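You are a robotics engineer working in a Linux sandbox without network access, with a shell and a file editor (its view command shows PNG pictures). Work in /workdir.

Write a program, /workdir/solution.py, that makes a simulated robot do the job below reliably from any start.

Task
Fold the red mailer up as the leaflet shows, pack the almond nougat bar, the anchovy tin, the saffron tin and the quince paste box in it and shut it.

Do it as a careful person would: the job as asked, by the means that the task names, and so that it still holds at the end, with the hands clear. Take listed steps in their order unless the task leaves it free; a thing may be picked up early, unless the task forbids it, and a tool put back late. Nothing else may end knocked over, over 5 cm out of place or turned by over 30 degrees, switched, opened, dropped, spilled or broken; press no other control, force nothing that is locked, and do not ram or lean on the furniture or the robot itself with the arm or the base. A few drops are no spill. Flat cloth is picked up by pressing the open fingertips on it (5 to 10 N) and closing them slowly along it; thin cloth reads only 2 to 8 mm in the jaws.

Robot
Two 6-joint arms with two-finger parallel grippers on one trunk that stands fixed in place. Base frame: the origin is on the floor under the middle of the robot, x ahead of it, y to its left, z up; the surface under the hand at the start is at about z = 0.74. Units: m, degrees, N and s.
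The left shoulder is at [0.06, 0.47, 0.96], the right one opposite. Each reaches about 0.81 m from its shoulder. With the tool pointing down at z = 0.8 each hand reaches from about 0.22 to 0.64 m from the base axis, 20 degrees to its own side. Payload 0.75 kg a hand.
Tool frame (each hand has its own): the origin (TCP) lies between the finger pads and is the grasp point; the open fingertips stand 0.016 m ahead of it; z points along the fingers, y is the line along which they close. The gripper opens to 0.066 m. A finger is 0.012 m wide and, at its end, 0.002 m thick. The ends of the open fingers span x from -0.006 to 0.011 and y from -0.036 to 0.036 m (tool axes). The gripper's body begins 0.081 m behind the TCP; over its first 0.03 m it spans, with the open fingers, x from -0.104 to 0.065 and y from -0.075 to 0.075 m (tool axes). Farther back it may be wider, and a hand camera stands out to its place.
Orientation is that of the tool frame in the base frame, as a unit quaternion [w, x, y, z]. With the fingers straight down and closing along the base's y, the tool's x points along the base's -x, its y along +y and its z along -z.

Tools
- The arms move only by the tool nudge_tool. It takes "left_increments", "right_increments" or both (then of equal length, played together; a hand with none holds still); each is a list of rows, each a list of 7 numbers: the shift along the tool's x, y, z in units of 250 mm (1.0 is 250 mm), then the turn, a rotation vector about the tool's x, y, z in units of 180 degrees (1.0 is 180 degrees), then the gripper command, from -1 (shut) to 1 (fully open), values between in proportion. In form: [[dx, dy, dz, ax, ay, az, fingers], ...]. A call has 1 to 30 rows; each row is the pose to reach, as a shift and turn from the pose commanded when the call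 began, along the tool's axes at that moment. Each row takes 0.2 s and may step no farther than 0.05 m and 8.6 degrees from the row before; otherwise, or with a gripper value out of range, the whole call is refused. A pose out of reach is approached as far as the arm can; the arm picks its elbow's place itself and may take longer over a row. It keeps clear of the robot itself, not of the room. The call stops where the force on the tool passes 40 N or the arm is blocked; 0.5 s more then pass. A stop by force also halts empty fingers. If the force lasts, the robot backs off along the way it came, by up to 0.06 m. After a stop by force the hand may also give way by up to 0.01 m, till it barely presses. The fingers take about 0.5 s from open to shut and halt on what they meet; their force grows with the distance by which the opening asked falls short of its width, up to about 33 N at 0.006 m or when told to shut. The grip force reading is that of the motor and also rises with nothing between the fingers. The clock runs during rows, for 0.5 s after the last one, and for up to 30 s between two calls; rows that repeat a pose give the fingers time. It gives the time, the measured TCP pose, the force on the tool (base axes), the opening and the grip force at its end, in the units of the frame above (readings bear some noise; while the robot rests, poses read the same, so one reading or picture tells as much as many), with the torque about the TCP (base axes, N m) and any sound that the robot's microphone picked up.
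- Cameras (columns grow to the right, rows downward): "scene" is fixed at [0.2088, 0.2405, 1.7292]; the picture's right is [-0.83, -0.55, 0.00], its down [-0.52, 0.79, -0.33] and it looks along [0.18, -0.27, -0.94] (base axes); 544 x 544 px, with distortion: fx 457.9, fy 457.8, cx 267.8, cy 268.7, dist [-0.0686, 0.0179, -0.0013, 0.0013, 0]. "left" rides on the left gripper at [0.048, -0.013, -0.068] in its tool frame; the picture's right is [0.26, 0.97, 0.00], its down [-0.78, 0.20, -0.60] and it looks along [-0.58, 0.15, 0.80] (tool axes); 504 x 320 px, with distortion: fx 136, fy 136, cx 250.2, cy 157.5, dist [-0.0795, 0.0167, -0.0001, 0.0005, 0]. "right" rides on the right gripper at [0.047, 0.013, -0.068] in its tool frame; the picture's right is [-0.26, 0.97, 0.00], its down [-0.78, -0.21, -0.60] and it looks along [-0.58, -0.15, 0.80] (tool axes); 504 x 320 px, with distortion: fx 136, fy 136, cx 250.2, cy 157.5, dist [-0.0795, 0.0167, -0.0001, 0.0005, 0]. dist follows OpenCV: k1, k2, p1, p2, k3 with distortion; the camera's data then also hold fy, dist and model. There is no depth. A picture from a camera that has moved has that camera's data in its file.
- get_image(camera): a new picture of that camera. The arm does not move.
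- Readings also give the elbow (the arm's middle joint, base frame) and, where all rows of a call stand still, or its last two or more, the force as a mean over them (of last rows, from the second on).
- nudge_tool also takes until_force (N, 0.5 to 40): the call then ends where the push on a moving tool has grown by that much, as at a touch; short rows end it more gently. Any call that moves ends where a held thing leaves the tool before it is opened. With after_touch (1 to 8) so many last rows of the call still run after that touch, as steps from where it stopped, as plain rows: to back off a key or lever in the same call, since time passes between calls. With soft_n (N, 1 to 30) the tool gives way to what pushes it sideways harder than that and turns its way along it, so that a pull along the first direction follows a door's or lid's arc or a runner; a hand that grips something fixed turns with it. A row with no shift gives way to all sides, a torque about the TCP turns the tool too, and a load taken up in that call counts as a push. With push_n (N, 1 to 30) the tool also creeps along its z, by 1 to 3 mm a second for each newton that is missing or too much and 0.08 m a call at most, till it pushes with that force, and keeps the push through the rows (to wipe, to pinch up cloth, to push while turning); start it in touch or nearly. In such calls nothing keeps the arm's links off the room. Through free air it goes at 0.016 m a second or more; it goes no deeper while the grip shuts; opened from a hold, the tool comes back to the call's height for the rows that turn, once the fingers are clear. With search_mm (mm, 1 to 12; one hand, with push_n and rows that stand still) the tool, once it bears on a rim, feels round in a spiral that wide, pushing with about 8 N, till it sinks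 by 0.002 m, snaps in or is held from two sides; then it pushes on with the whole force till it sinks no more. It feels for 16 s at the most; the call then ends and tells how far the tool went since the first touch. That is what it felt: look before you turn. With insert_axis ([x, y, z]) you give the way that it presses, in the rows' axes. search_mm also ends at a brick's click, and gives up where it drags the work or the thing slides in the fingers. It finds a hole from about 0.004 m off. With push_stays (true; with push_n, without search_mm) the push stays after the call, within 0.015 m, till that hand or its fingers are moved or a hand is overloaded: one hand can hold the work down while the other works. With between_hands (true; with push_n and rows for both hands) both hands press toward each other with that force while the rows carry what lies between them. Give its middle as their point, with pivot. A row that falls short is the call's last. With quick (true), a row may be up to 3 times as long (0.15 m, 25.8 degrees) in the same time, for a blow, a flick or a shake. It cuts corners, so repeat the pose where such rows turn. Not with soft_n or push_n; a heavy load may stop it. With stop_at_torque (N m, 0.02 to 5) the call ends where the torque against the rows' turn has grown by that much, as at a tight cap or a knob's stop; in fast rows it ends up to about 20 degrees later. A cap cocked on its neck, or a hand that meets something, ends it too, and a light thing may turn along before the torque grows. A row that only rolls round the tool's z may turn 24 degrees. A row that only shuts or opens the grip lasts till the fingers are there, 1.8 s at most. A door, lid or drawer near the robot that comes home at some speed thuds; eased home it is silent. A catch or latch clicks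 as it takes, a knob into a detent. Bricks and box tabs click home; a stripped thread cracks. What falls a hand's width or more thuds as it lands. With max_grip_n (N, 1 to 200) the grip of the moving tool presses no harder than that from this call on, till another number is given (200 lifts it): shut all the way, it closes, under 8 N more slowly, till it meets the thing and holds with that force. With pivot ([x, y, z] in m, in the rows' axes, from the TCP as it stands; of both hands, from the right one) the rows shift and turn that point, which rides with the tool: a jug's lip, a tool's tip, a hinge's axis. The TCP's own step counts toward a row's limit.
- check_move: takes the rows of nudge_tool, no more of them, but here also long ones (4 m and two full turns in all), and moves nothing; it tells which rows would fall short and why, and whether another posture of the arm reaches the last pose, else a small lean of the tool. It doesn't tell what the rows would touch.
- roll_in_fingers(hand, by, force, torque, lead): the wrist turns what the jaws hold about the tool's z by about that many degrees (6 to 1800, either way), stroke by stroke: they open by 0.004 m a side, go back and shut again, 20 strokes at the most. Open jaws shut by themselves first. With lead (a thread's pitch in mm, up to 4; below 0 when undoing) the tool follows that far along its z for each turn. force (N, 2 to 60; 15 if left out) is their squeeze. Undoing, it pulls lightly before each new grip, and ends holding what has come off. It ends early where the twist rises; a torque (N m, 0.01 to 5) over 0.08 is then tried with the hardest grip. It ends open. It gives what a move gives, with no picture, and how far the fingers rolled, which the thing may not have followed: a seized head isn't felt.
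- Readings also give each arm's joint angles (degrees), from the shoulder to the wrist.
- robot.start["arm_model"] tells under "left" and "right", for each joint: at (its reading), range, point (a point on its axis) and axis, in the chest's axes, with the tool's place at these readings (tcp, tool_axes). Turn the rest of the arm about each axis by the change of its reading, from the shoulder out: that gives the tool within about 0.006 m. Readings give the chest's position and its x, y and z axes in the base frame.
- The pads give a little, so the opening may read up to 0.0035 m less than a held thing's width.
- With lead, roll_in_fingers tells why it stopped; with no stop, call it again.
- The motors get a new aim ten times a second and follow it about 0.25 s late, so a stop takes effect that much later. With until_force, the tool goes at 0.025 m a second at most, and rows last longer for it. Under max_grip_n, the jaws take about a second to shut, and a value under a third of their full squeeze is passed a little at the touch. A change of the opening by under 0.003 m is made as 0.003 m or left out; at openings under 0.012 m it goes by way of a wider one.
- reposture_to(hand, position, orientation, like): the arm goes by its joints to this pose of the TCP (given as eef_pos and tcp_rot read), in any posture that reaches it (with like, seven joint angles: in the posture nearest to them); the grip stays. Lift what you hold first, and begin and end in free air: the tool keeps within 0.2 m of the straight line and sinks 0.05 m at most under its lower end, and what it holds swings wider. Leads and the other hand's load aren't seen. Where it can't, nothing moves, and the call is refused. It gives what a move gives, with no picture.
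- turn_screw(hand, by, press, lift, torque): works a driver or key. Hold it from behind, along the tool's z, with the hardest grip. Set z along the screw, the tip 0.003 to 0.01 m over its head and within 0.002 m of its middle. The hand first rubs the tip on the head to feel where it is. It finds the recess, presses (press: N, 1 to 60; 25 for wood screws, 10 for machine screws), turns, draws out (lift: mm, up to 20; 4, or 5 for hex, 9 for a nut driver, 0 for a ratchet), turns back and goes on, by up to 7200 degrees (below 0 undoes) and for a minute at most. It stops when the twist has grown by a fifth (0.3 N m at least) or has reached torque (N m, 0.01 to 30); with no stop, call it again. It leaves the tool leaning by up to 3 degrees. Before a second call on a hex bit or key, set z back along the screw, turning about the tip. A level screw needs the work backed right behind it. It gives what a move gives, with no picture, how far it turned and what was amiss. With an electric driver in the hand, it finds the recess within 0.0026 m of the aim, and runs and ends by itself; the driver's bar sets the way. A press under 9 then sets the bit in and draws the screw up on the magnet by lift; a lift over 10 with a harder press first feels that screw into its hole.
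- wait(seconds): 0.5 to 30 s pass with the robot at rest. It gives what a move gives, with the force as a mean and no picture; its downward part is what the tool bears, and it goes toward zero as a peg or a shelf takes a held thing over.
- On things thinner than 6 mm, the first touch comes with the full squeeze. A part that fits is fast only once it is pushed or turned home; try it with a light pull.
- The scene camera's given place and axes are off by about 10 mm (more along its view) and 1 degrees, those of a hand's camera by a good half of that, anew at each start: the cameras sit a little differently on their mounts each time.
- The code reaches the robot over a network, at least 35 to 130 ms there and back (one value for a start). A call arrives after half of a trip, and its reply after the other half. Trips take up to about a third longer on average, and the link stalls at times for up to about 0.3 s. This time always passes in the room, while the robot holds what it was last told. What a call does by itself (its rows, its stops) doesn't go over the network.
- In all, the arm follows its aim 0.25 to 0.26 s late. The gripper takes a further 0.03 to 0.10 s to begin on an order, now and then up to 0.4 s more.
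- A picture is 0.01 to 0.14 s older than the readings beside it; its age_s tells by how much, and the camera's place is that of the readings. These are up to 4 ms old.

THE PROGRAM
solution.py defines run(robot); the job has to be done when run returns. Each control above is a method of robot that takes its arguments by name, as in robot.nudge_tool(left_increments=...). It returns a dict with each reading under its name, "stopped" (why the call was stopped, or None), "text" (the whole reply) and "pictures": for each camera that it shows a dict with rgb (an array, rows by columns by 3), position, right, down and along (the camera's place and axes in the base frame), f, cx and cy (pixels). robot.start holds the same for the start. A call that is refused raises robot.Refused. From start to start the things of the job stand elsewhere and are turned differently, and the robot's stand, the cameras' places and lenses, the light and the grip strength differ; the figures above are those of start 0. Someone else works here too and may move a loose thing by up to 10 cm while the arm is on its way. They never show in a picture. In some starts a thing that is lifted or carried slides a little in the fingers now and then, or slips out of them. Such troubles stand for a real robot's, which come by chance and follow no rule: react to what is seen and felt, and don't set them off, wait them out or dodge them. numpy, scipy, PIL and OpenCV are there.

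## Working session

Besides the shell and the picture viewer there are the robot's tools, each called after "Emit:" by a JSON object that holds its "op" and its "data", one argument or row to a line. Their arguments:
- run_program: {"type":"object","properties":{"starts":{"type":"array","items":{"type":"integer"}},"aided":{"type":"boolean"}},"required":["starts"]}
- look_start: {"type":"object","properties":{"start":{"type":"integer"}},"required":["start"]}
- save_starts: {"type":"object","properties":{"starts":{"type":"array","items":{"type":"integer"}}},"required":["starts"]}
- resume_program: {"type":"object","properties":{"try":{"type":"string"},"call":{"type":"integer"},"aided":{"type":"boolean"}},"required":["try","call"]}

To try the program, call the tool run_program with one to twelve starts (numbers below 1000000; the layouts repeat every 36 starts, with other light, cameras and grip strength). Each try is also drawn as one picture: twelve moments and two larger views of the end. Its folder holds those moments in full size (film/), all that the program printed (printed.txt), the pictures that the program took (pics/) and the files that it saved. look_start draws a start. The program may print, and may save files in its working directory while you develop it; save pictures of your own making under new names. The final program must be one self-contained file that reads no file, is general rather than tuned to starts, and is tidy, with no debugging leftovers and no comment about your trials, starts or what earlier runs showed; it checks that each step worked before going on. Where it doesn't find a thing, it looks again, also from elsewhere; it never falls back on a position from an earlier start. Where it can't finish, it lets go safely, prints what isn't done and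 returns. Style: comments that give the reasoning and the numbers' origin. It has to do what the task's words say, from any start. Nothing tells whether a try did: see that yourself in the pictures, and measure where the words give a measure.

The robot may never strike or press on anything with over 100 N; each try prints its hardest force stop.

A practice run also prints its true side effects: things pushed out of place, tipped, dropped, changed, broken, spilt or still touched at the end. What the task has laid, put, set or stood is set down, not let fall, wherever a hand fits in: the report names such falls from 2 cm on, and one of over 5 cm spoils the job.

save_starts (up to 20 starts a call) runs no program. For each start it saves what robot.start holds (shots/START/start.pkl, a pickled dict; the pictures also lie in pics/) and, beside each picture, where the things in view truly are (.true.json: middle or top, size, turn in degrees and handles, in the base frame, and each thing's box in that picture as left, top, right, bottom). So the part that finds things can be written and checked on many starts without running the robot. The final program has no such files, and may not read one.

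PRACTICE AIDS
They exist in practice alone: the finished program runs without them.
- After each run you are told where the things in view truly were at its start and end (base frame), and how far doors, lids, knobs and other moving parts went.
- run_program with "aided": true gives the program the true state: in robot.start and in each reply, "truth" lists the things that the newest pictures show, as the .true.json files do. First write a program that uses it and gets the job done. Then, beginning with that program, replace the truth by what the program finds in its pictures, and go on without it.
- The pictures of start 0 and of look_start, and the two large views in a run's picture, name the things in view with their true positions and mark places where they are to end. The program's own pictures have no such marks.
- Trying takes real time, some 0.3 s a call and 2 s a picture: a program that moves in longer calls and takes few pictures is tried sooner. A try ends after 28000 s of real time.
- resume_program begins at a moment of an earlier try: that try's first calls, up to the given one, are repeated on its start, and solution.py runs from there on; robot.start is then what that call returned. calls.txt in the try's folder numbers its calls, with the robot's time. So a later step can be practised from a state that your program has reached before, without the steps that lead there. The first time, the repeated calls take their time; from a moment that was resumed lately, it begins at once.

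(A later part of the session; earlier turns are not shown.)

```bash
cd /workdir && cat p/50_view.py p/55_items.py
```

```text
# ---------------------------------------------------------------- seeing the mailer

class View:
    """A picture and the pose of its camera (R: columns right, down, along; eye: its place)."""

    def __init__(self, picture):
        self.rgb = picture["rgb"]
        self.R = squared_up(np.column_stack([picture["right"], picture["down"], picture["along"]]))
        self.eye = np.array(picture["position"], float)
        self.lens = np.array([[picture["f"], 0, picture["cx"]], [0, picture["fy"], picture["cy"]], [0, 0, 1]])
        self.dist = np.array(picture["dist"], float)
        colour = cv2.GaussianBlur(self.rgb.astype(np.float32), (0, 0), 0.6) + 6
        r, g, b = np.moveaxis(colour, -1, 0)
        # Wood, greys and white have green halfway between red and blue; the board has far less.
        red = 3 * (r - 2 * g + b) / (r + g + b)
        bright = colour.max(-1)
        board = red[(red > 0.3) & (bright > 70)]
        self.red = np.clip(red / (np.median(board) if len(board) > 200 else 0.6), 0, 1)
        self.dark = (bright < 48) | ((bright < 85) & (self.red < 0.6) & (r - b < 0.25 * r))     # the grippers
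        grey = np.ptp(colour, axis=-1) < 0.12 * bright                                          # the arms
        votes = np.where(self.dark | grey, -0.05, np.clip(2 * self.red - 1, -1, 1)).astype(np.float32)
        self.votes = cv2.resize(votes, None, fx=0.5, fy=0.5, interpolation=cv2.INTER_AREA)
        self.votes /= max(np.maximum(self.votes, 0).sum(), 1500)
        self.lab = cv2.cvtColor(colour / 261, cv2.COLOR_RGB2Lab)
        self.lab_layers = cv2.split(self.lab)
        self.free = np.pad(np.ones(np.array(red.shape) - 6, np.float32), 3)     # where the hand's own fingers aren't

    def mask_fingers(self, p, R, opening):
        """Mark the two wedges that the fingers of the camera's own hand cover."""
        for side in (1, -1):
            corners = np.array([(10, 0, 18), (10, 4, 18), (-4, -1, 18), (14, 16, 0), (-12, -1, 0)]) * vec(1, side, 1) * MM
            *tip, outer, inner = self.project(p + (corners + Y * side * opening / 2) @ R.T)
            wedge = np.array([*tip, tip[1] + 40 * (outer - tip[1]), tip[2] + 40 * (inner - tip[2])])
            cv2.fillConvexPoly(self.free, cv2.convexHull(np.round(wedge).astype(np.int32)), 0)

    def project(self, points):
        local = (points - self.eye) @ self.R
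        x, y = np.moveaxis(local[..., :2] / np.maximum(local[..., 2:], 1e-3), -1, 0)
        k1, k2, p1, p2, _ = self.dist
        r2 = x * x + y * y
        radial = 1 + k1 * r2 + k2 * r2 * r2
        bent = np.stack([x * radial + 2 * p1 * x * y + p2 * (r2 + 2 * x * x),
                         y * radial + 2 * p2 * x * y + p1 * (r2 + 2 * y * y)], -1)
        return bent * self.lens.diagonal()[:2] + self.lens[:2, 2]

    def rays(self, pixels):
        flat = cv2.undistortPointsIter(pixels.reshape(-1, 1, 2).astype(float), self.lens, self.dist, None, None,
                                       (cv2.TERM_CRITERIA_COUNT, 12, 0)).reshape(pixels.shape)
        rays = np.concatenate([flat, np.ones_like(flat[..., :1])], -1) @ self.R.T
        return rays / np.linalg.norm(rays, axis=-1, keepdims=True)

    def inside(self, pixels, margin=0):
        return ((pixels >= margin) & (pixels <= vec(*self.red.shape[::-1]) - 1 - margin)).all(-1)

    def sample(self, image, pixels):
        return ndimage.map_coordinates(np.asarray(image, np.float32), [pixels[..., 1], pixels[..., 0]], order=1, mode="nearest")

    def shift(self, twist):
        self.eye, self.R = self.eye + twist[:3], rotation(twist[3:]) @ self.R

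    def overlap(self, corners):
        """How much red, less other things, lies within the outlines of these panels; in units of the red in view."""
        mask = np.zeros(self.votes.shape, np.uint8)
        local = (corners - self.eye) @ self.R
        # The lens model holds only within the picture, so far-off corners are drawn in to its border.
        local[:, 2] = np.maximum(local[:, 2], np.linalg.norm(local[:, :2], axis=1) / 2.6)
        pixels = np.round(((self.project(local @ self.R.T + self.eye) + 0.5) / 2 - 0.5) * 16).astype(np.int32)
        for outline in np.split(pixels, CORNER_ENDS[:-1]):
            cv2.fillPoly(mask, [outline], 1, shift=4)
        return cv2.mean(self.votes, mask)[0] * cv2.countNonZero(mask)

    def match(self, mailer, reach):
        """Look for the mailer's edges up to `reach` pixels from where the model has them.

        Across each edge the model's profile of redness is slid along the picture's. Gives, for
        the edges that should show, their panel, whether they were found, by how many pixels
        they are off, their place, and how their picture moves as that place does."""
        turns, shifts = mailer.frames()[:2]
        points = np.einsum("nij,nj->ni", turns[EDGE_OWNERS], EDGE_POINTS) + shifts[EDGE_OWNERS]
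        pixels = self.project(points)
        keep = self.inside(pixels, 4) & ((points - self.eye) @ self.R[:, 2] > 0.02)
        points, pixels, owners = points[keep], pixels[keep], EDGE_OWNERS[keep]
        if not keep.any():
            return owners, np.zeros(0, bool), np.zeros(0), points, points
        moves = np.stack([self.project(points + axis * 1e-4) - pixels for axis in (X, Y, Z)], -1) / 1e-4
        along = np.einsum("nij,njk,nk->ni", moves, turns[owners], EDGE_DIRECTIONS[keep])
        across = along[:, ::-1] * vec(1, -1) / (np.linalg.norm(along, axis=1, keepdims=True) + 1e-9)
        line = lambda half: pixels[:, None] + across[:, None] * np.arange(-half, half + 0.01, 0.25)[:, None]
        red, depth = mailer.cast(self.eye, self.rays(line(4.5)))
        open_view = depth[:, 16:21].max(1) > np.linalg.norm(points - self.eye, axis=1) - 6 * MM
        profile = ndimage.gaussian_filter1d(red, 3.6, axis=1, mode="nearest")
        slide = lambda image: np.lib.stride_tricks.sliding_window_view(self.sample(image, line(4.5 + reach)), 37, axis=1)
        cost = ((slide(self.red) - profile[:, None]) ** 2).mean(-1) / (profile.var(1, keepdims=True) + 0.004)
        offsets = np.linspace(-reach, reach, cost.shape[1])
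        hidden = slide(self.dark).mean(-1) > 0.12
        best = (cost + hidden * 9 + 0.15 * (offsets / reach) ** 2).argmin(1).clip(1, len(offsets) - 2)
        before, least, after = (cost[np.arange(len(best)), best + i] for i in (-1, 0, 1))
        off = offsets[best] + (0.125 * (before - after) / np.maximum(before - 2 * least + after, 1e-6)).clip(-0.25, 0.25)
        found = (least < 0.55) & (least <= np.minimum(before, after) + 0.01) & ~hidden[np.arange(len(best)), best]
        shows = open_view & (np.ptp(profile, axis=1) > 0.45) & (found | ~hidden[:, len(offsets) // 2])
        return [part[shows] for part in (owners, found, off, points, np.einsum("ni,nij->nj", across, moves))]


def fit_outline(mailer, views, place_spread, fold_spreads):
    """Coarse fit: try steps of shrinking size, and keep those that lay the model over more red."""
    spreads = np.r_[place_spread, list(fold_spreads.values())]
    start = np.r_[mailer.place, [mailer.folds[name] for name in fold_spreads]]

    def score(x):
        values = start + x * spreads
        mailer.place = values[:3]
        mailer.folds.update(zip(fold_spreads, values[3:]))
        corners = mailer.corners()
        return sum(view.overlap(corners) for view in views) - 0.002 * x @ x

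    x, random = np.zeros(len(start)), np.random.default_rng(0)
    best = score(x)
    for size in np.geomspace(1, 0.08, 10):
        for step in np.vstack([np.eye(len(x)), random.normal(size=(len(x), len(x))) / np.sqrt(len(x))]) * size:
            for sign in (1, -1):
                while (tried := score(x + sign * step)) > best:
                    x, best = x + sign * step, tried
    return score(x)


def fit(mailer, views, place_spread, fold_spreads, reaches=(8, 5, 3, 2)):
    """Move the model and the cameras so that its edges meet those in the pictures.

    place_spread (m, m, degrees), fold_spreads (degrees by crease) and each view's `spread`
    (m, radians) say how far each may be off beforehand. Returns, by panel, how many edge
    points should show and how many were met, and the information matrix of the unknowns."""
    free = [NAMES.index(name) for name in fold_spreads]
    spreads = np.r_[place_spread, list(fold_spreads.values()), np.concatenate([np.repeat(v.spread, 3) for v in views])]
    moved = np.zeros(len(spreads))
    for reach in reaches:
        _, _, pivots, axes = mailer.frames()
        rows, misses, shown, met = [], [], np.zeros(len(NAMES)), np.zeros(len(NAMES))
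        for i, view in enumerate(views):
            owners, found, off, points, gains = view.match(mailer, reach)
            np.add.at(shown, owners, 1)
            np.add.at(met, owners[found & (np.abs(off) < 1.5)], 1)
            owners, off, points, gains = owners[found], off[found], points[found], gains[found]
            J = np.zeros((len(off), len(spreads)))
            J[:, :2] = gains[:, :2]
            for column, crease in enumerate([0] + free, 2):
                J[:, column] = (np.cross(axes[crease], points - pivots[crease]) * gains).sum(1) \
                    * CARRIES[owners, crease] * np.pi / 180
            first = 3 + len(free) + 6 * i
            J[:, first:first + 6] = -np.c_[gains, np.cross(points - view.eye, gains)]
            rows.append(J * spreads)
            misses.append(off)
        J, miss, step = np.vstack(rows), np.concatenate(misses), np.zeros(len(spreads))
        for scale in np.geomspace(reach, max(0.5, reach / 6), 8):
            # Neighbouring points err together, so each counts as no better than a pixel.
            weights = 1 / (1 + ((miss - J @ step) / scale) ** 2) ** 2 / max(1, reach / 3) ** 2
            information = J.T @ (J * weights[:, None]) + np.eye(len(spreads))
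            step = np.linalg.solve(information, J.T @ (miss * weights) - moved)
        moved += step
        step = step * spreads
        mailer.place += step[:3]
        for name, change in zip(fold_spreads, step[3:]):
            mailer.folds[name] += change
        for view, twist in zip(views, step[3 + len(free):].reshape(-1, 6)):
            view.shift(twist)
    return shown, met, information / np.outer(spreads + 1e-12, spreads + 1e-12)


class Fit:
    """The mailer's model fitted to some pictures, and how well they bear it out."""

    def __init__(self, mailer, views, folds, moved):
        self.mailer, views = mailer.copy(), [copy.copy(view) for view in views]
        overlap = fit_outline(self.mailer, views, (moved, moved, moved * 400), folds)
        shown, met, _ = fit(self.mailer, views, (0.004, 0.004, 2), {name: max(3, spread / 2) for name, spread in folds.items()},
                            (9, 6, 4, 2, 2))
        # The share of edges found is about 0.75 for a panel that is where the model has it, and 0.25 otherwise.
        self.agreement = met.sum() / max(shown.sum(), 60)
        self.support = dict(zip(NAMES, met / np.maximum(shown, 12)))
        self.score = met.sum() - shown.sum() / 2 + 500 * overlap


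def search_around(mailer, views):
    """A copy of the model at the place within 14 cm and 60 degrees where it covers the most red."""
    corners = (mailer.corners() - mailer.point(0, 0, 0)) @ mailer.axes
    shifts = np.arange(-7, 8) * 0.02

    def covered(place):
        moved = corners @ about(Z, place[2]).T + vec(*place[:2], TABLE)
        return sum(view.overlap(moved) for view in views)

    found = mailer.copy()
    found.place = max((mailer.place + vec(x, y, yaw) for x in shifts for y in shifts for yaw in range(-60, 61, 15)), key=covered)
    return found


# ---------------------------------------------------------------- seeing the items

# Length, width and height (mm), measured on the things. Longest first: that is the order of the search.
SIZES = {"tray": (290, 190, 13), "almond nougat bar": (135, 46, 17), "anchovy tin": (100, 46, 17),
         "quince paste box": (64, 46, 17), "saffron tin": (52, 36, 16)}
TRAY_FLOOR = TABLE + 0.004


class Thing:
    """A flat box: the middle of its underside, and the way its length points (degrees)."""

    def __init__(self, name, foot, yaw, score=0.0):
        self.name, self.foot, self.yaw, self.score = name, np.array(foot, float), yaw, score
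        self.size = vec(*SIZES[name]) * MM

    def distance(self, points):
        """How far points lie outside its outline, seen from above; below 0 inside."""
        out = np.abs((points - self.foot) @ about(Z, self.yaw))[..., :2] - self.size[:2] / 2
        return np.linalg.norm(np.maximum(out, 0), axis=-1) + np.minimum(out.max(-1), 0)

    def outline(self):
        """Points along its four sides, short of the rounded corners, and the sides' outward directions."""
        points, normals = [], []
        for turn in range(4):
            axes, (ahead, along) = about(Z, self.yaw + 90 * turn), np.roll(self.size[:2], turn) / 2
            points.append(self.foot + axes[:, 0] * ahead + np.outer(np.linspace(-0.8, 0.8, 12) * along, axes[:, 1]))
            normals.append(axes[:, 0])
        return np.array(points), np.array(normals)


def likeness(name, rgb):
    """Where a picture has this thing's colour. Glare turns any of them white."""
    hue, strength, bright = np.moveaxis(cv2.cvtColor(rgb.astype(np.float32) / 255, cv2.COLOR_RGB2HSV), -1, 0)
    if name == "tray":
        return ((strength < 0.3) & (bright < 0.8) | (bright < 0.2)).astype(np.float32)
    hues, strengths, least = {"almond nougat bar": ((22, 75), (0.05, 0.5), 0.4), "anchovy tin": ((190, 240), (0.22, 1), 0.2),
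                              "quince paste box": ((18, 52), (0.4, 1), 0.45), "saffron tin": ((245, 325), (0.2, 1), 0.15)}[name]
    own = (hue > hues[0]) & (hue < hues[1]) & (strength >= strengths[0]) & (strength <= strengths[1]) & (bright > least)
    return np.maximum(own, 0.45 * ((strength < 0.4) & (bright > 0.8))).astype(np.float32)


def search_plane(name, views, middle, half, taken=()):
    """The likeliest place of a thing lying level within `half` (m) of `middle`.

    The pictures are laid flat on the plane of its top. A place scores by the colour edges along
    all four sides and by the colour between them. `taken` lists things that it can't overlap."""
    size, cell = vec(*SIZES[name]) * MM, 0.004 if name == "tray" else 0.002
    count = int((half + size[0] / 2) / cell) + 6
    span = np.arange(-count, count + 1) * cell
    plane = middle + np.stack([*np.meshgrid(span, span), np.full((len(span),) * 2, size[2])], -1)
    layers = []
    for view in views:
        pixels = view.project(plane).astype(np.float32)
        flat = lambda image: cv2.remap(image, pixels[..., 0], pixels[..., 1], cv2.INTER_LINEAR)
        seen = flat(view.free) * ((plane - view.eye) @ view.R[:, 2] > 0.02)
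        lab = cv2.GaussianBlur(flat(view.lab), (0, 0), 0.7)
        layers.append((seen, np.gradient(lab, axis=1), np.gradient(lab, axis=0), flat(likeness(name, view.rgb))))
    # What no picture shows counts as neither for nor against.
    merged = lambda maps: ((sum(layer[0] * part for layer, part in zip(layers, maps)) + 0.02)
                           / (sum(layer[0] for layer in layers) + 0.05)).astype(np.float32)
    colour = merged([layer[3] for layer in layers])
    for thing in taken:
        colour[thing.distance(plane) < -0.002] = -1
    allowed = (np.abs(plane - middle)[..., :2].max(-1) <= half).astype(np.float32)
    tensors = [((gx * gx).sum(-1), (gx * gy).sum(-1), (gy * gy).sum(-1)) for _, gx, gy, _ in layers]
    length, width = np.round(size[:2] / cell / 2).astype(int)
    wide, best = int(1.42 * count), Thing(name, middle, 0)
    for yaw in range(0, 180, 4):
        c, s = cosd(yaw), sind(yaw)
        steps = [np.sqrt(np.abs(xx * c * c + 2 * xy * c * s + yy * s * s)) - np.sqrt(np.abs(xx * s * s - 2 * xy * c * s + yy * c * c))
                 for xx, xy, yy in tensors]
        back = np.array([[c, -s, count - wide * (c - s)], [s, c, count - wide * (s + c)]])
        turned = lambda image: cv2.warpAffine(image, back, (2 * wide + 1,) * 2, flags=cv2.INTER_LINEAR | cv2.WARP_INVERSE_MAP)
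        ends, sides = (turned(merged([np.clip(sign * step / 7, 0, 1) for step in steps])) for sign in (1, -1))
        ends = cv2.dilate(cv2.blur(ends, (1, int(1.7 * width) | 1)), np.ones((1, 3)))
        sides = cv2.dilate(cv2.blur(sides, (int(1.7 * length) | 1, 1)), np.ones((3, 1)))
        four = np.array([np.roll(ends, length, 1), np.roll(ends, -length, 1), np.roll(sides, width, 0), np.roll(sides, -width, 0)])
        inside = cv2.blur(turned(colour), (2 * length - 1, 2 * width - 1))
        score = (2 * four.mean(0) + four.min(0)) / 3 * np.clip(inside / 0.5, 0, 1) * turned(allowed)
        row, column = np.unravel_index(score.argmax(), score.shape)
        if score[row, column] > best.score:
            best = Thing(name, middle + about(Z, yaw) @ vec(column - wide, row - wide, 0) * cell, yaw, float(score[row, column]))
    return best


def refine(thing, view):
    """Shift and turn a thing's model till its silhouette lies on the sharpest colour edges of one picture."""
    def contrast(x):
        points, normals = Thing(thing.name, thing.foot + vec(*x[:2], 0), thing.yaw + x[2]).outline()
        total = 0.0
        for side, normal in zip(points, normals):
            # A side that faces the camera has an edge at its foot as well as at its top.
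            facing = (view.eye - side[0]) @ normal > 0
            for height, weight in ((0, 0.6), (thing.size[2], 0.4)) if facing else ((thing.size[2], 1),):
                pixels = view.project(side + Z * height)
                across = unit((pixels[-1] - pixels[0])[::-1] * vec(1, -1))
                step = np.linalg.norm([view.sample(layer, pixels + across) - view.sample(layer, pixels - across)
                                       for layer in view.lab_layers], axis=0)
                total += weight * np.mean(view.sample(view.free, pixels) * step / (step + 20))
        return total

    moves = np.diag([MM, MM, 60 * MM / thing.size[0]])
    moves[:2, :2] = about(Z, thing.yaw)[:2, :2].T * MM
    x, best = np.zeros(3), 0.0
    for spread in (5, 3, 1):
        for move in moves:
            best, x = max(((contrast(x + move * step), x + move * step) for step in np.linspace(-spread, spread, 11)), key=lambda pair: pair[0])
    return Thing(thing.name, thing.foot + vec(*x[:2], 0), thing.yaw + x[2], thing.score)
```

```bash
cd /workdir && cat src/dev.py; cat dry.py; cat dryall.sh; cat tr.sh; cat src/a45.py; ls runs | tail -12
```

```text
import pickle, time, os, sys, traceback
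np.set_printoptions(precision=4, suppress=True, linewidth=160)
DEVOUT=[None]
def say(*a):
    if DEVOUT[0] is None: DEVOUT[0]=open('dev.txt','w')
    print(*a,file=DEVOUT[0],flush=True)
class Spy:
    """logs every call; keeps the newest truth"""
    def __init__(s,robot):
        s.r=robot; s.start=robot.start; s.Refused=robot.Refused; s.log=[]; s.T={}; s.n=0; s.owner=None; s.seen={}; s.f=open('pics.bin','wb'); s.t=0
        s.note(robot.start,'start',{})
    def note(s,r,kind,kw):
        for t in r.get('truth') or []: s.T[t['name']]=t; s.seen[t['name']]=s.n
        s.t=r.get('time',s.t); at=None
        if r.get('pictures') and kind in('start','get_image'):
            at=s.f.tell(); pickle.dump({c:{**p,'rgb':cv2.imencode('.png',p['rgb'])[1]} for c,p in r['pictures'].items()},s.f); s.f.flush()
        s.log.append(dict(n=s.n,kind=kind,kw={k:v for k,v in kw.items() if 'incr' not in k},r={k:v for k,v in r.items() if k not in('pictures','truth')},T=dict(s.T),at=at,state=None))
    def snap(s,key='state'):
        if s.owner is not None:
            try: s.log[-1][key]=pickle.dumps(s.owner.dev_state())
            except Exception as e: say('snap',e)
    def __getattr__(s,k):
        f=getattr(s.r,k)
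        def g(**kw):
            (k=='get_image') and s.snap(); r=f(**kw); s.n+=1; s.note(r,k,kw)
            if r.get('stopped'): say('  STOP',s.n,r['stopped'][:90])
            elif 'out of reach' in r.get('text',''): say('  REACH',s.n,[(a,b) for a,b in r.items() if 'reach' in a])
            odd={a:b for a,b in r.items() if not a.startswith(('left','right','chest')) and a not in('stopped','text','time','truth','pictures') and a not in s.start and not a.startswith('stop')}
            if odd and k!='get_image': say('  NOTE',s.n,str(odd)[:120])
            return r
        return g
#!/usr/bin/env python3
"""dry.py [-g|-w] START...: run the p/*.py program on a kinematic stand-in (catches reach errors and typos); -g prints all clearances, -w only the worrying ones"""
import sys,pickle,json,os,glob,types,numpy as np
S=types.ModuleType('S'); src=''.join(open(f).read() for f in sorted(glob.glob('/workdir/p/*.py'))); open('/tmp/drysol.py','w').write(src); exec(compile(src,'/tmp/drysol.py','exec'),S.__dict__)
W='-w' in sys.argv; G='-g' in sys.argv or W; args=[a for a in sys.argv[1:] if a[0]!='-']
S.pickle=pickle; S.short=lambda n:''.join(w[0] for w in n.split()).upper() if ' ' in n else n
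exec(open('/workdir/src/col.py').read(),S.__dict__)
TRAYS=pickle.load(open('/workdir/src/trays.pkl','rb'))
class Fake:
    class Refused(Exception): pass
    def __init__(s,n):
        s.start=pickle.load(open(f'/workdir/shots/{n}/start.pkl','rb')); s.T=T={}; s.n=n
        for c in('scene','left','right'):
            for t in json.load(open(f'/workdir/shots/{n}/pics/000_{c}.true.json'))['things']: T[t['name']]=t
        s.things={k:S.Thing(k,S.vec(*v[:2],.744 if k!='tray' else .74),v[2],1.) for k,v in TRAYS[n].items()}
        s.r=dict(s.start); s.r['stopped']=None; s.r['text']=''; s.r['heard']='click'; s.A={h:S.Arm(s.start,h) for h in('left','right')}; s.t=0; s.worst={}; s.calls=0; s.pics=0
    def put(s,h,p,R,q=None,f=1):
        a=s.A[h]; q=a.solve(p,R,a.aim if q is None else q); a.aim=q; a.commanded=(p,R); a.fingers=f
        s.r=dict(s.r); s.r[h+'_eef_pos']=list(p); s.r[h+'_tcp_rot']=S.to_quat(R); s.r[h+'_joint angles']=list(np.insert(np.degrees(q),2,0)); s.r['time']=s.t
        if G and p[2]<1.05 and s.b.mailer:
            for w in S.gaps(s.b.mailer,p,R,f,hand=1 if h=='left' else -1,limit=5).split():
                k,v=w.split(':'); s.worst[k]=min(s.worst.get(k,99),int(v))
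            if p[2]<.86 and S.minx(p,R,f)<.19: s.worst['minx']=min(s.worst.get('minx',9),S.minx(p,R,f))
            if abs(q[4])<.12: s.worst['J5']=min(s.worst.get('J5',99),round(abs(np.degrees(q[4]))))
            if q[2]<.47: s.worst['J3']=min(s.worst.get('J3',99),round(np.degrees(q[2])))
            o=s.A['left' if h=='right' else 'right']; P=lambda p,R,f,k:np.vstack(list(S.parts(f,k).values()))[::7]*S.MM@R.T+p
            if np.linalg.norm(o.commanded[0]-p)<.35:
                from scipy.spatial import cKDTree
                d=cKDTree(P(p,R,f,1 if h=='left' else -1)).query(P(*o.commanded,o.fingers,1 if h!='left' else -1))[0].min()*1e3
                if d<25: s.worst['hands']=min(s.worst.get('hands',99),round(d))
    def tell(s,h):
        fr=sys._getframe(); names=[]; trav=False
        while fr: 
            if fr.f_code.co_filename.endswith('drysol.py'):
                trav|=fr.f_code.co_name=='travel'
                if fr.f_code.co_name not in('g','go','play','run','main','travel','take_over','<lambda>','work'): names.append(f'{fr.f_code.co_name}:{fr.f_lineno}')
            fr=fr.f_back
        w={k:v for k,v in s.worst.items() if not(k[0]=='f' and 'table' in k and not trav)}
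        if W and not trav: w={k:v for k,v in w.items() if k[:2] not in('f+','f-') and (k in('minx','J5','J3','hands') or v<-1)}
        if W and (sys._getframe(2).f_code.co_name=='play') and any('drag' in x or 'open_lid' in x or 'let_up' in x or 'press' in x for x in names[:2]) and not trav: w={k:v for k,v in w.items() if '/' not in k or 'table' in k}
        if G and (w or not W): print(' ','T' if trav else ' ',names[:2][::-1],h,np.degrees(s.A[h.strip('*')].aim).round().astype(int).tolist(),' '.join(f'{k}:{v}' for k,v in w.items()))
        s.worst={}
    def nudge_tool(s,**k):
        s.calls+=1
        for h in s.A:
            rows=k.get(h+'_increments')
            if rows:
                p,R=s.A[h].commanded; assert len(rows)<=30
                for r in rows: r=np.array(r); s.put(h,p+R@r[:3]*.25,R@S.rotation(r[3:6]*np.pi),f=r[6])
                n=len(rows); s.r[h+'_grip_width']=max(.002,.033*(r[6]+1)); s.tell(h)
        s.t+=.2*n+.6; return s.r
    def reposture_to(s,hand,position,orientation,like=None):
        s.t+=2; s.calls+=1; s.put(hand,np.array(position),S.from_quat(orientation),np.radians(like)[S.JOINTS],s.A[hand].fingers); s.tell('*'+hand); return s.r
    def get_image(s,camera): s.pics+=1; return dict(pictures={camera:s.start['pictures'][camera]})
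    def wait(s,seconds): s.t+=seconds; return s.r
def search(name,views,middle,half,taken=()):
    t=f.things[name]
    return S.Thing(name,t.foot if half>.1 else middle,t.yaw if half>.1 else sys._getframe(1).f_locals.get('thing',sys._getframe(1).f_locals.get('spot')).yaw,1.)
S.search_plane=search; S.refine=lambda t,v:t; S.Job.check_grip=lambda b,a,t:None
S.Job.view=lambda b,arm=None:setattr(f,'pics',f.pics+1)
def look(b,arms,*a,**k): b.agreement=1; f.pics+=len(arms)
S.Job.look=look
def traced(name):
    g=getattr(S.Job,name)
    def h(b,*a,**k):
        if name in('drag','slide'): f.extra.append(name+str(a[-1].round(2).tolist() if name=='drag' else a[0][:3]))
        if '-g' in sys.argv: print(name,a)
        return g(b,*a,**k)
    setattr(S.Job,name,h)
for k in('drag','slide','crease','fold_wall','roll_flap','pack','open_lid','shut_lid','recover'): traced(k)
_pg=S.Job.plan
def plan(b,t):
    r=_pg(b,t)
    if r and sys._getframe(1).f_code.co_name=='pack': f.extra.append(f"{t.name[:3]}:{r[0].name[0]}{np.degrees(np.arccos(-r[1][1][2,2])):.0f}/{t.yaw-r[2](t.name).yaw:.0f}")
    return r
S.Job.plan=plan
os.chdir('/tmp')
for n in args:
    f=Fake(int(n)); m=f.T['red mailer']; f.extra=[]
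    S.Job.settle_in=lambda b:(setattr(f,'b',b),setattr(b,"mailer",S.Mailer(*m["centre"][:2],m["yaw"]+90)),b.park(b.left,b.right))
    print('start',n,m['centre'][:2],m['yaw']+90,end=' '); S.run(f); print('   t',round(f.t),'calls',f.calls,'pics',f.pics,*f.extra)
cd /workdir; (python3 dry.py $1 $(seq 0 17) > /tmp/d1.txt 2>&1 & python3 dry.py $1 $(seq 18 35) > /tmp/d2.txt 2>&1; wait); cat /tmp/d1.txt /tmp/d2.txt | sed 's/The mailer is folded, packed and shut./OK/; s/drag\[0.42, 0.1[0-9]*, -182.0\]//; s/calls [0-9]* pics [0-9]*//' | paste -sd' ' | sed 's/start /\n/g' | cut -c1-${2:-240}
#!/bin/bash
# tr.sh RUN START [FROM [TO]]: compact trace
f=$(ls -d /workdir/runs/$1*start$2)/dev.txt
grep -v "NOTE.*stops so far': '[^']*'}$" $f | grep -v "NOTE.*stopped in row\|^snap\|left the tool" | sed 's/the force on the tool passed its limit//; s/(the reading.*//; s/; the commanded pose.*//; s/stopped in //; s/ box / /; s/z \[0.744, 0.76[01]*\] tilt 0//' | awk -v a=${3:-0} -v b=${4:-99999} '{ if (match($0,/[#>][0-9]+/)) n=substr($0,RSTART+1,RLENGTH-1)+0; if (n>=a && n<=b) print }' | cut -c1-170
exec(open('/workdir/src/a2.py').read())
def calls(run,a,z,pt=TIP,arm='left'):
    L=LOG(run)
    for e in L:
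        if a<=e['n']<=z and 'left_eef_pos' in e['r'] and e['kind']!='get_image':
            b=state(L,e['n']); A=getattr(b,arm); w=e['r'][arm+'_grip_width']
            p,R=b.where(A); o=b.mailer.point(0,0,0); ax=b.mailer.axes
            f=lambda q:(ax.T@(p+R@q-o)/MM).round(1)
            print(e['n'],e['kind'][:5],'w %.1f'%(w*1e3),'gf %.0f'%e['r'][arm+'_gripper_force'],'+',f(pad(1,w)),'-',f(pad(-1,w)),'z',(ax.T@R[:,2]).round(2),'F',(ax.T@np.array(e['r'][arm+'_wrist_force'])).round(),e['r'].get('heard',''),(e['r'].get('stopped') or '')[:40])
def tr(run,a,z,keys):
    L=LOG(run); last=None
    for e in L:
        if a<=e['n']<=z:
            T=e['T']; row=[round(T['red mailer '+TN[k]]['now'],1) if 'red mailer '+TN[k] in T else None for k in keys]
            m=T['red mailer']; row+=[round(m['centre'][0],3),round(m['centre'][1],3),round((m['yaw']+90+270)%360-270),m['tilt']]
            if row!=last: print(e['n'],e['kind'][:5],e['kw'].get('camera',''),' '.join(f'{short(k)} {v}' for k,v in zip(keys+['x','y','yaw','tilt'],row)))
            last=row
LS=['left outer','left rim','left inner','back','front','left back ear','left front ear']
RS=[k.replace('left','right') for k in LS]
def walls(T):
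    m=T['red mailer']; ax=about(Z,m['yaw']+90); out=[]
    for w,k in WALLS.items():
        vals=[]
        for sd in('left','right'):
            a=ax.T@np.array(T[f'red mailer {sd} {w} ear']['axis']); a*=np.sign(a[2]) or 1
            vals.append(round(np.degrees(np.arctan2(a[2],a[0]*k))))
        out.append(vals)
    return out
041_start0
042_start0
043_start0
044_start0
045_start36
045_start38
045_start41
045_start42
045_start43
045_start45
045_start46
045_start49
```

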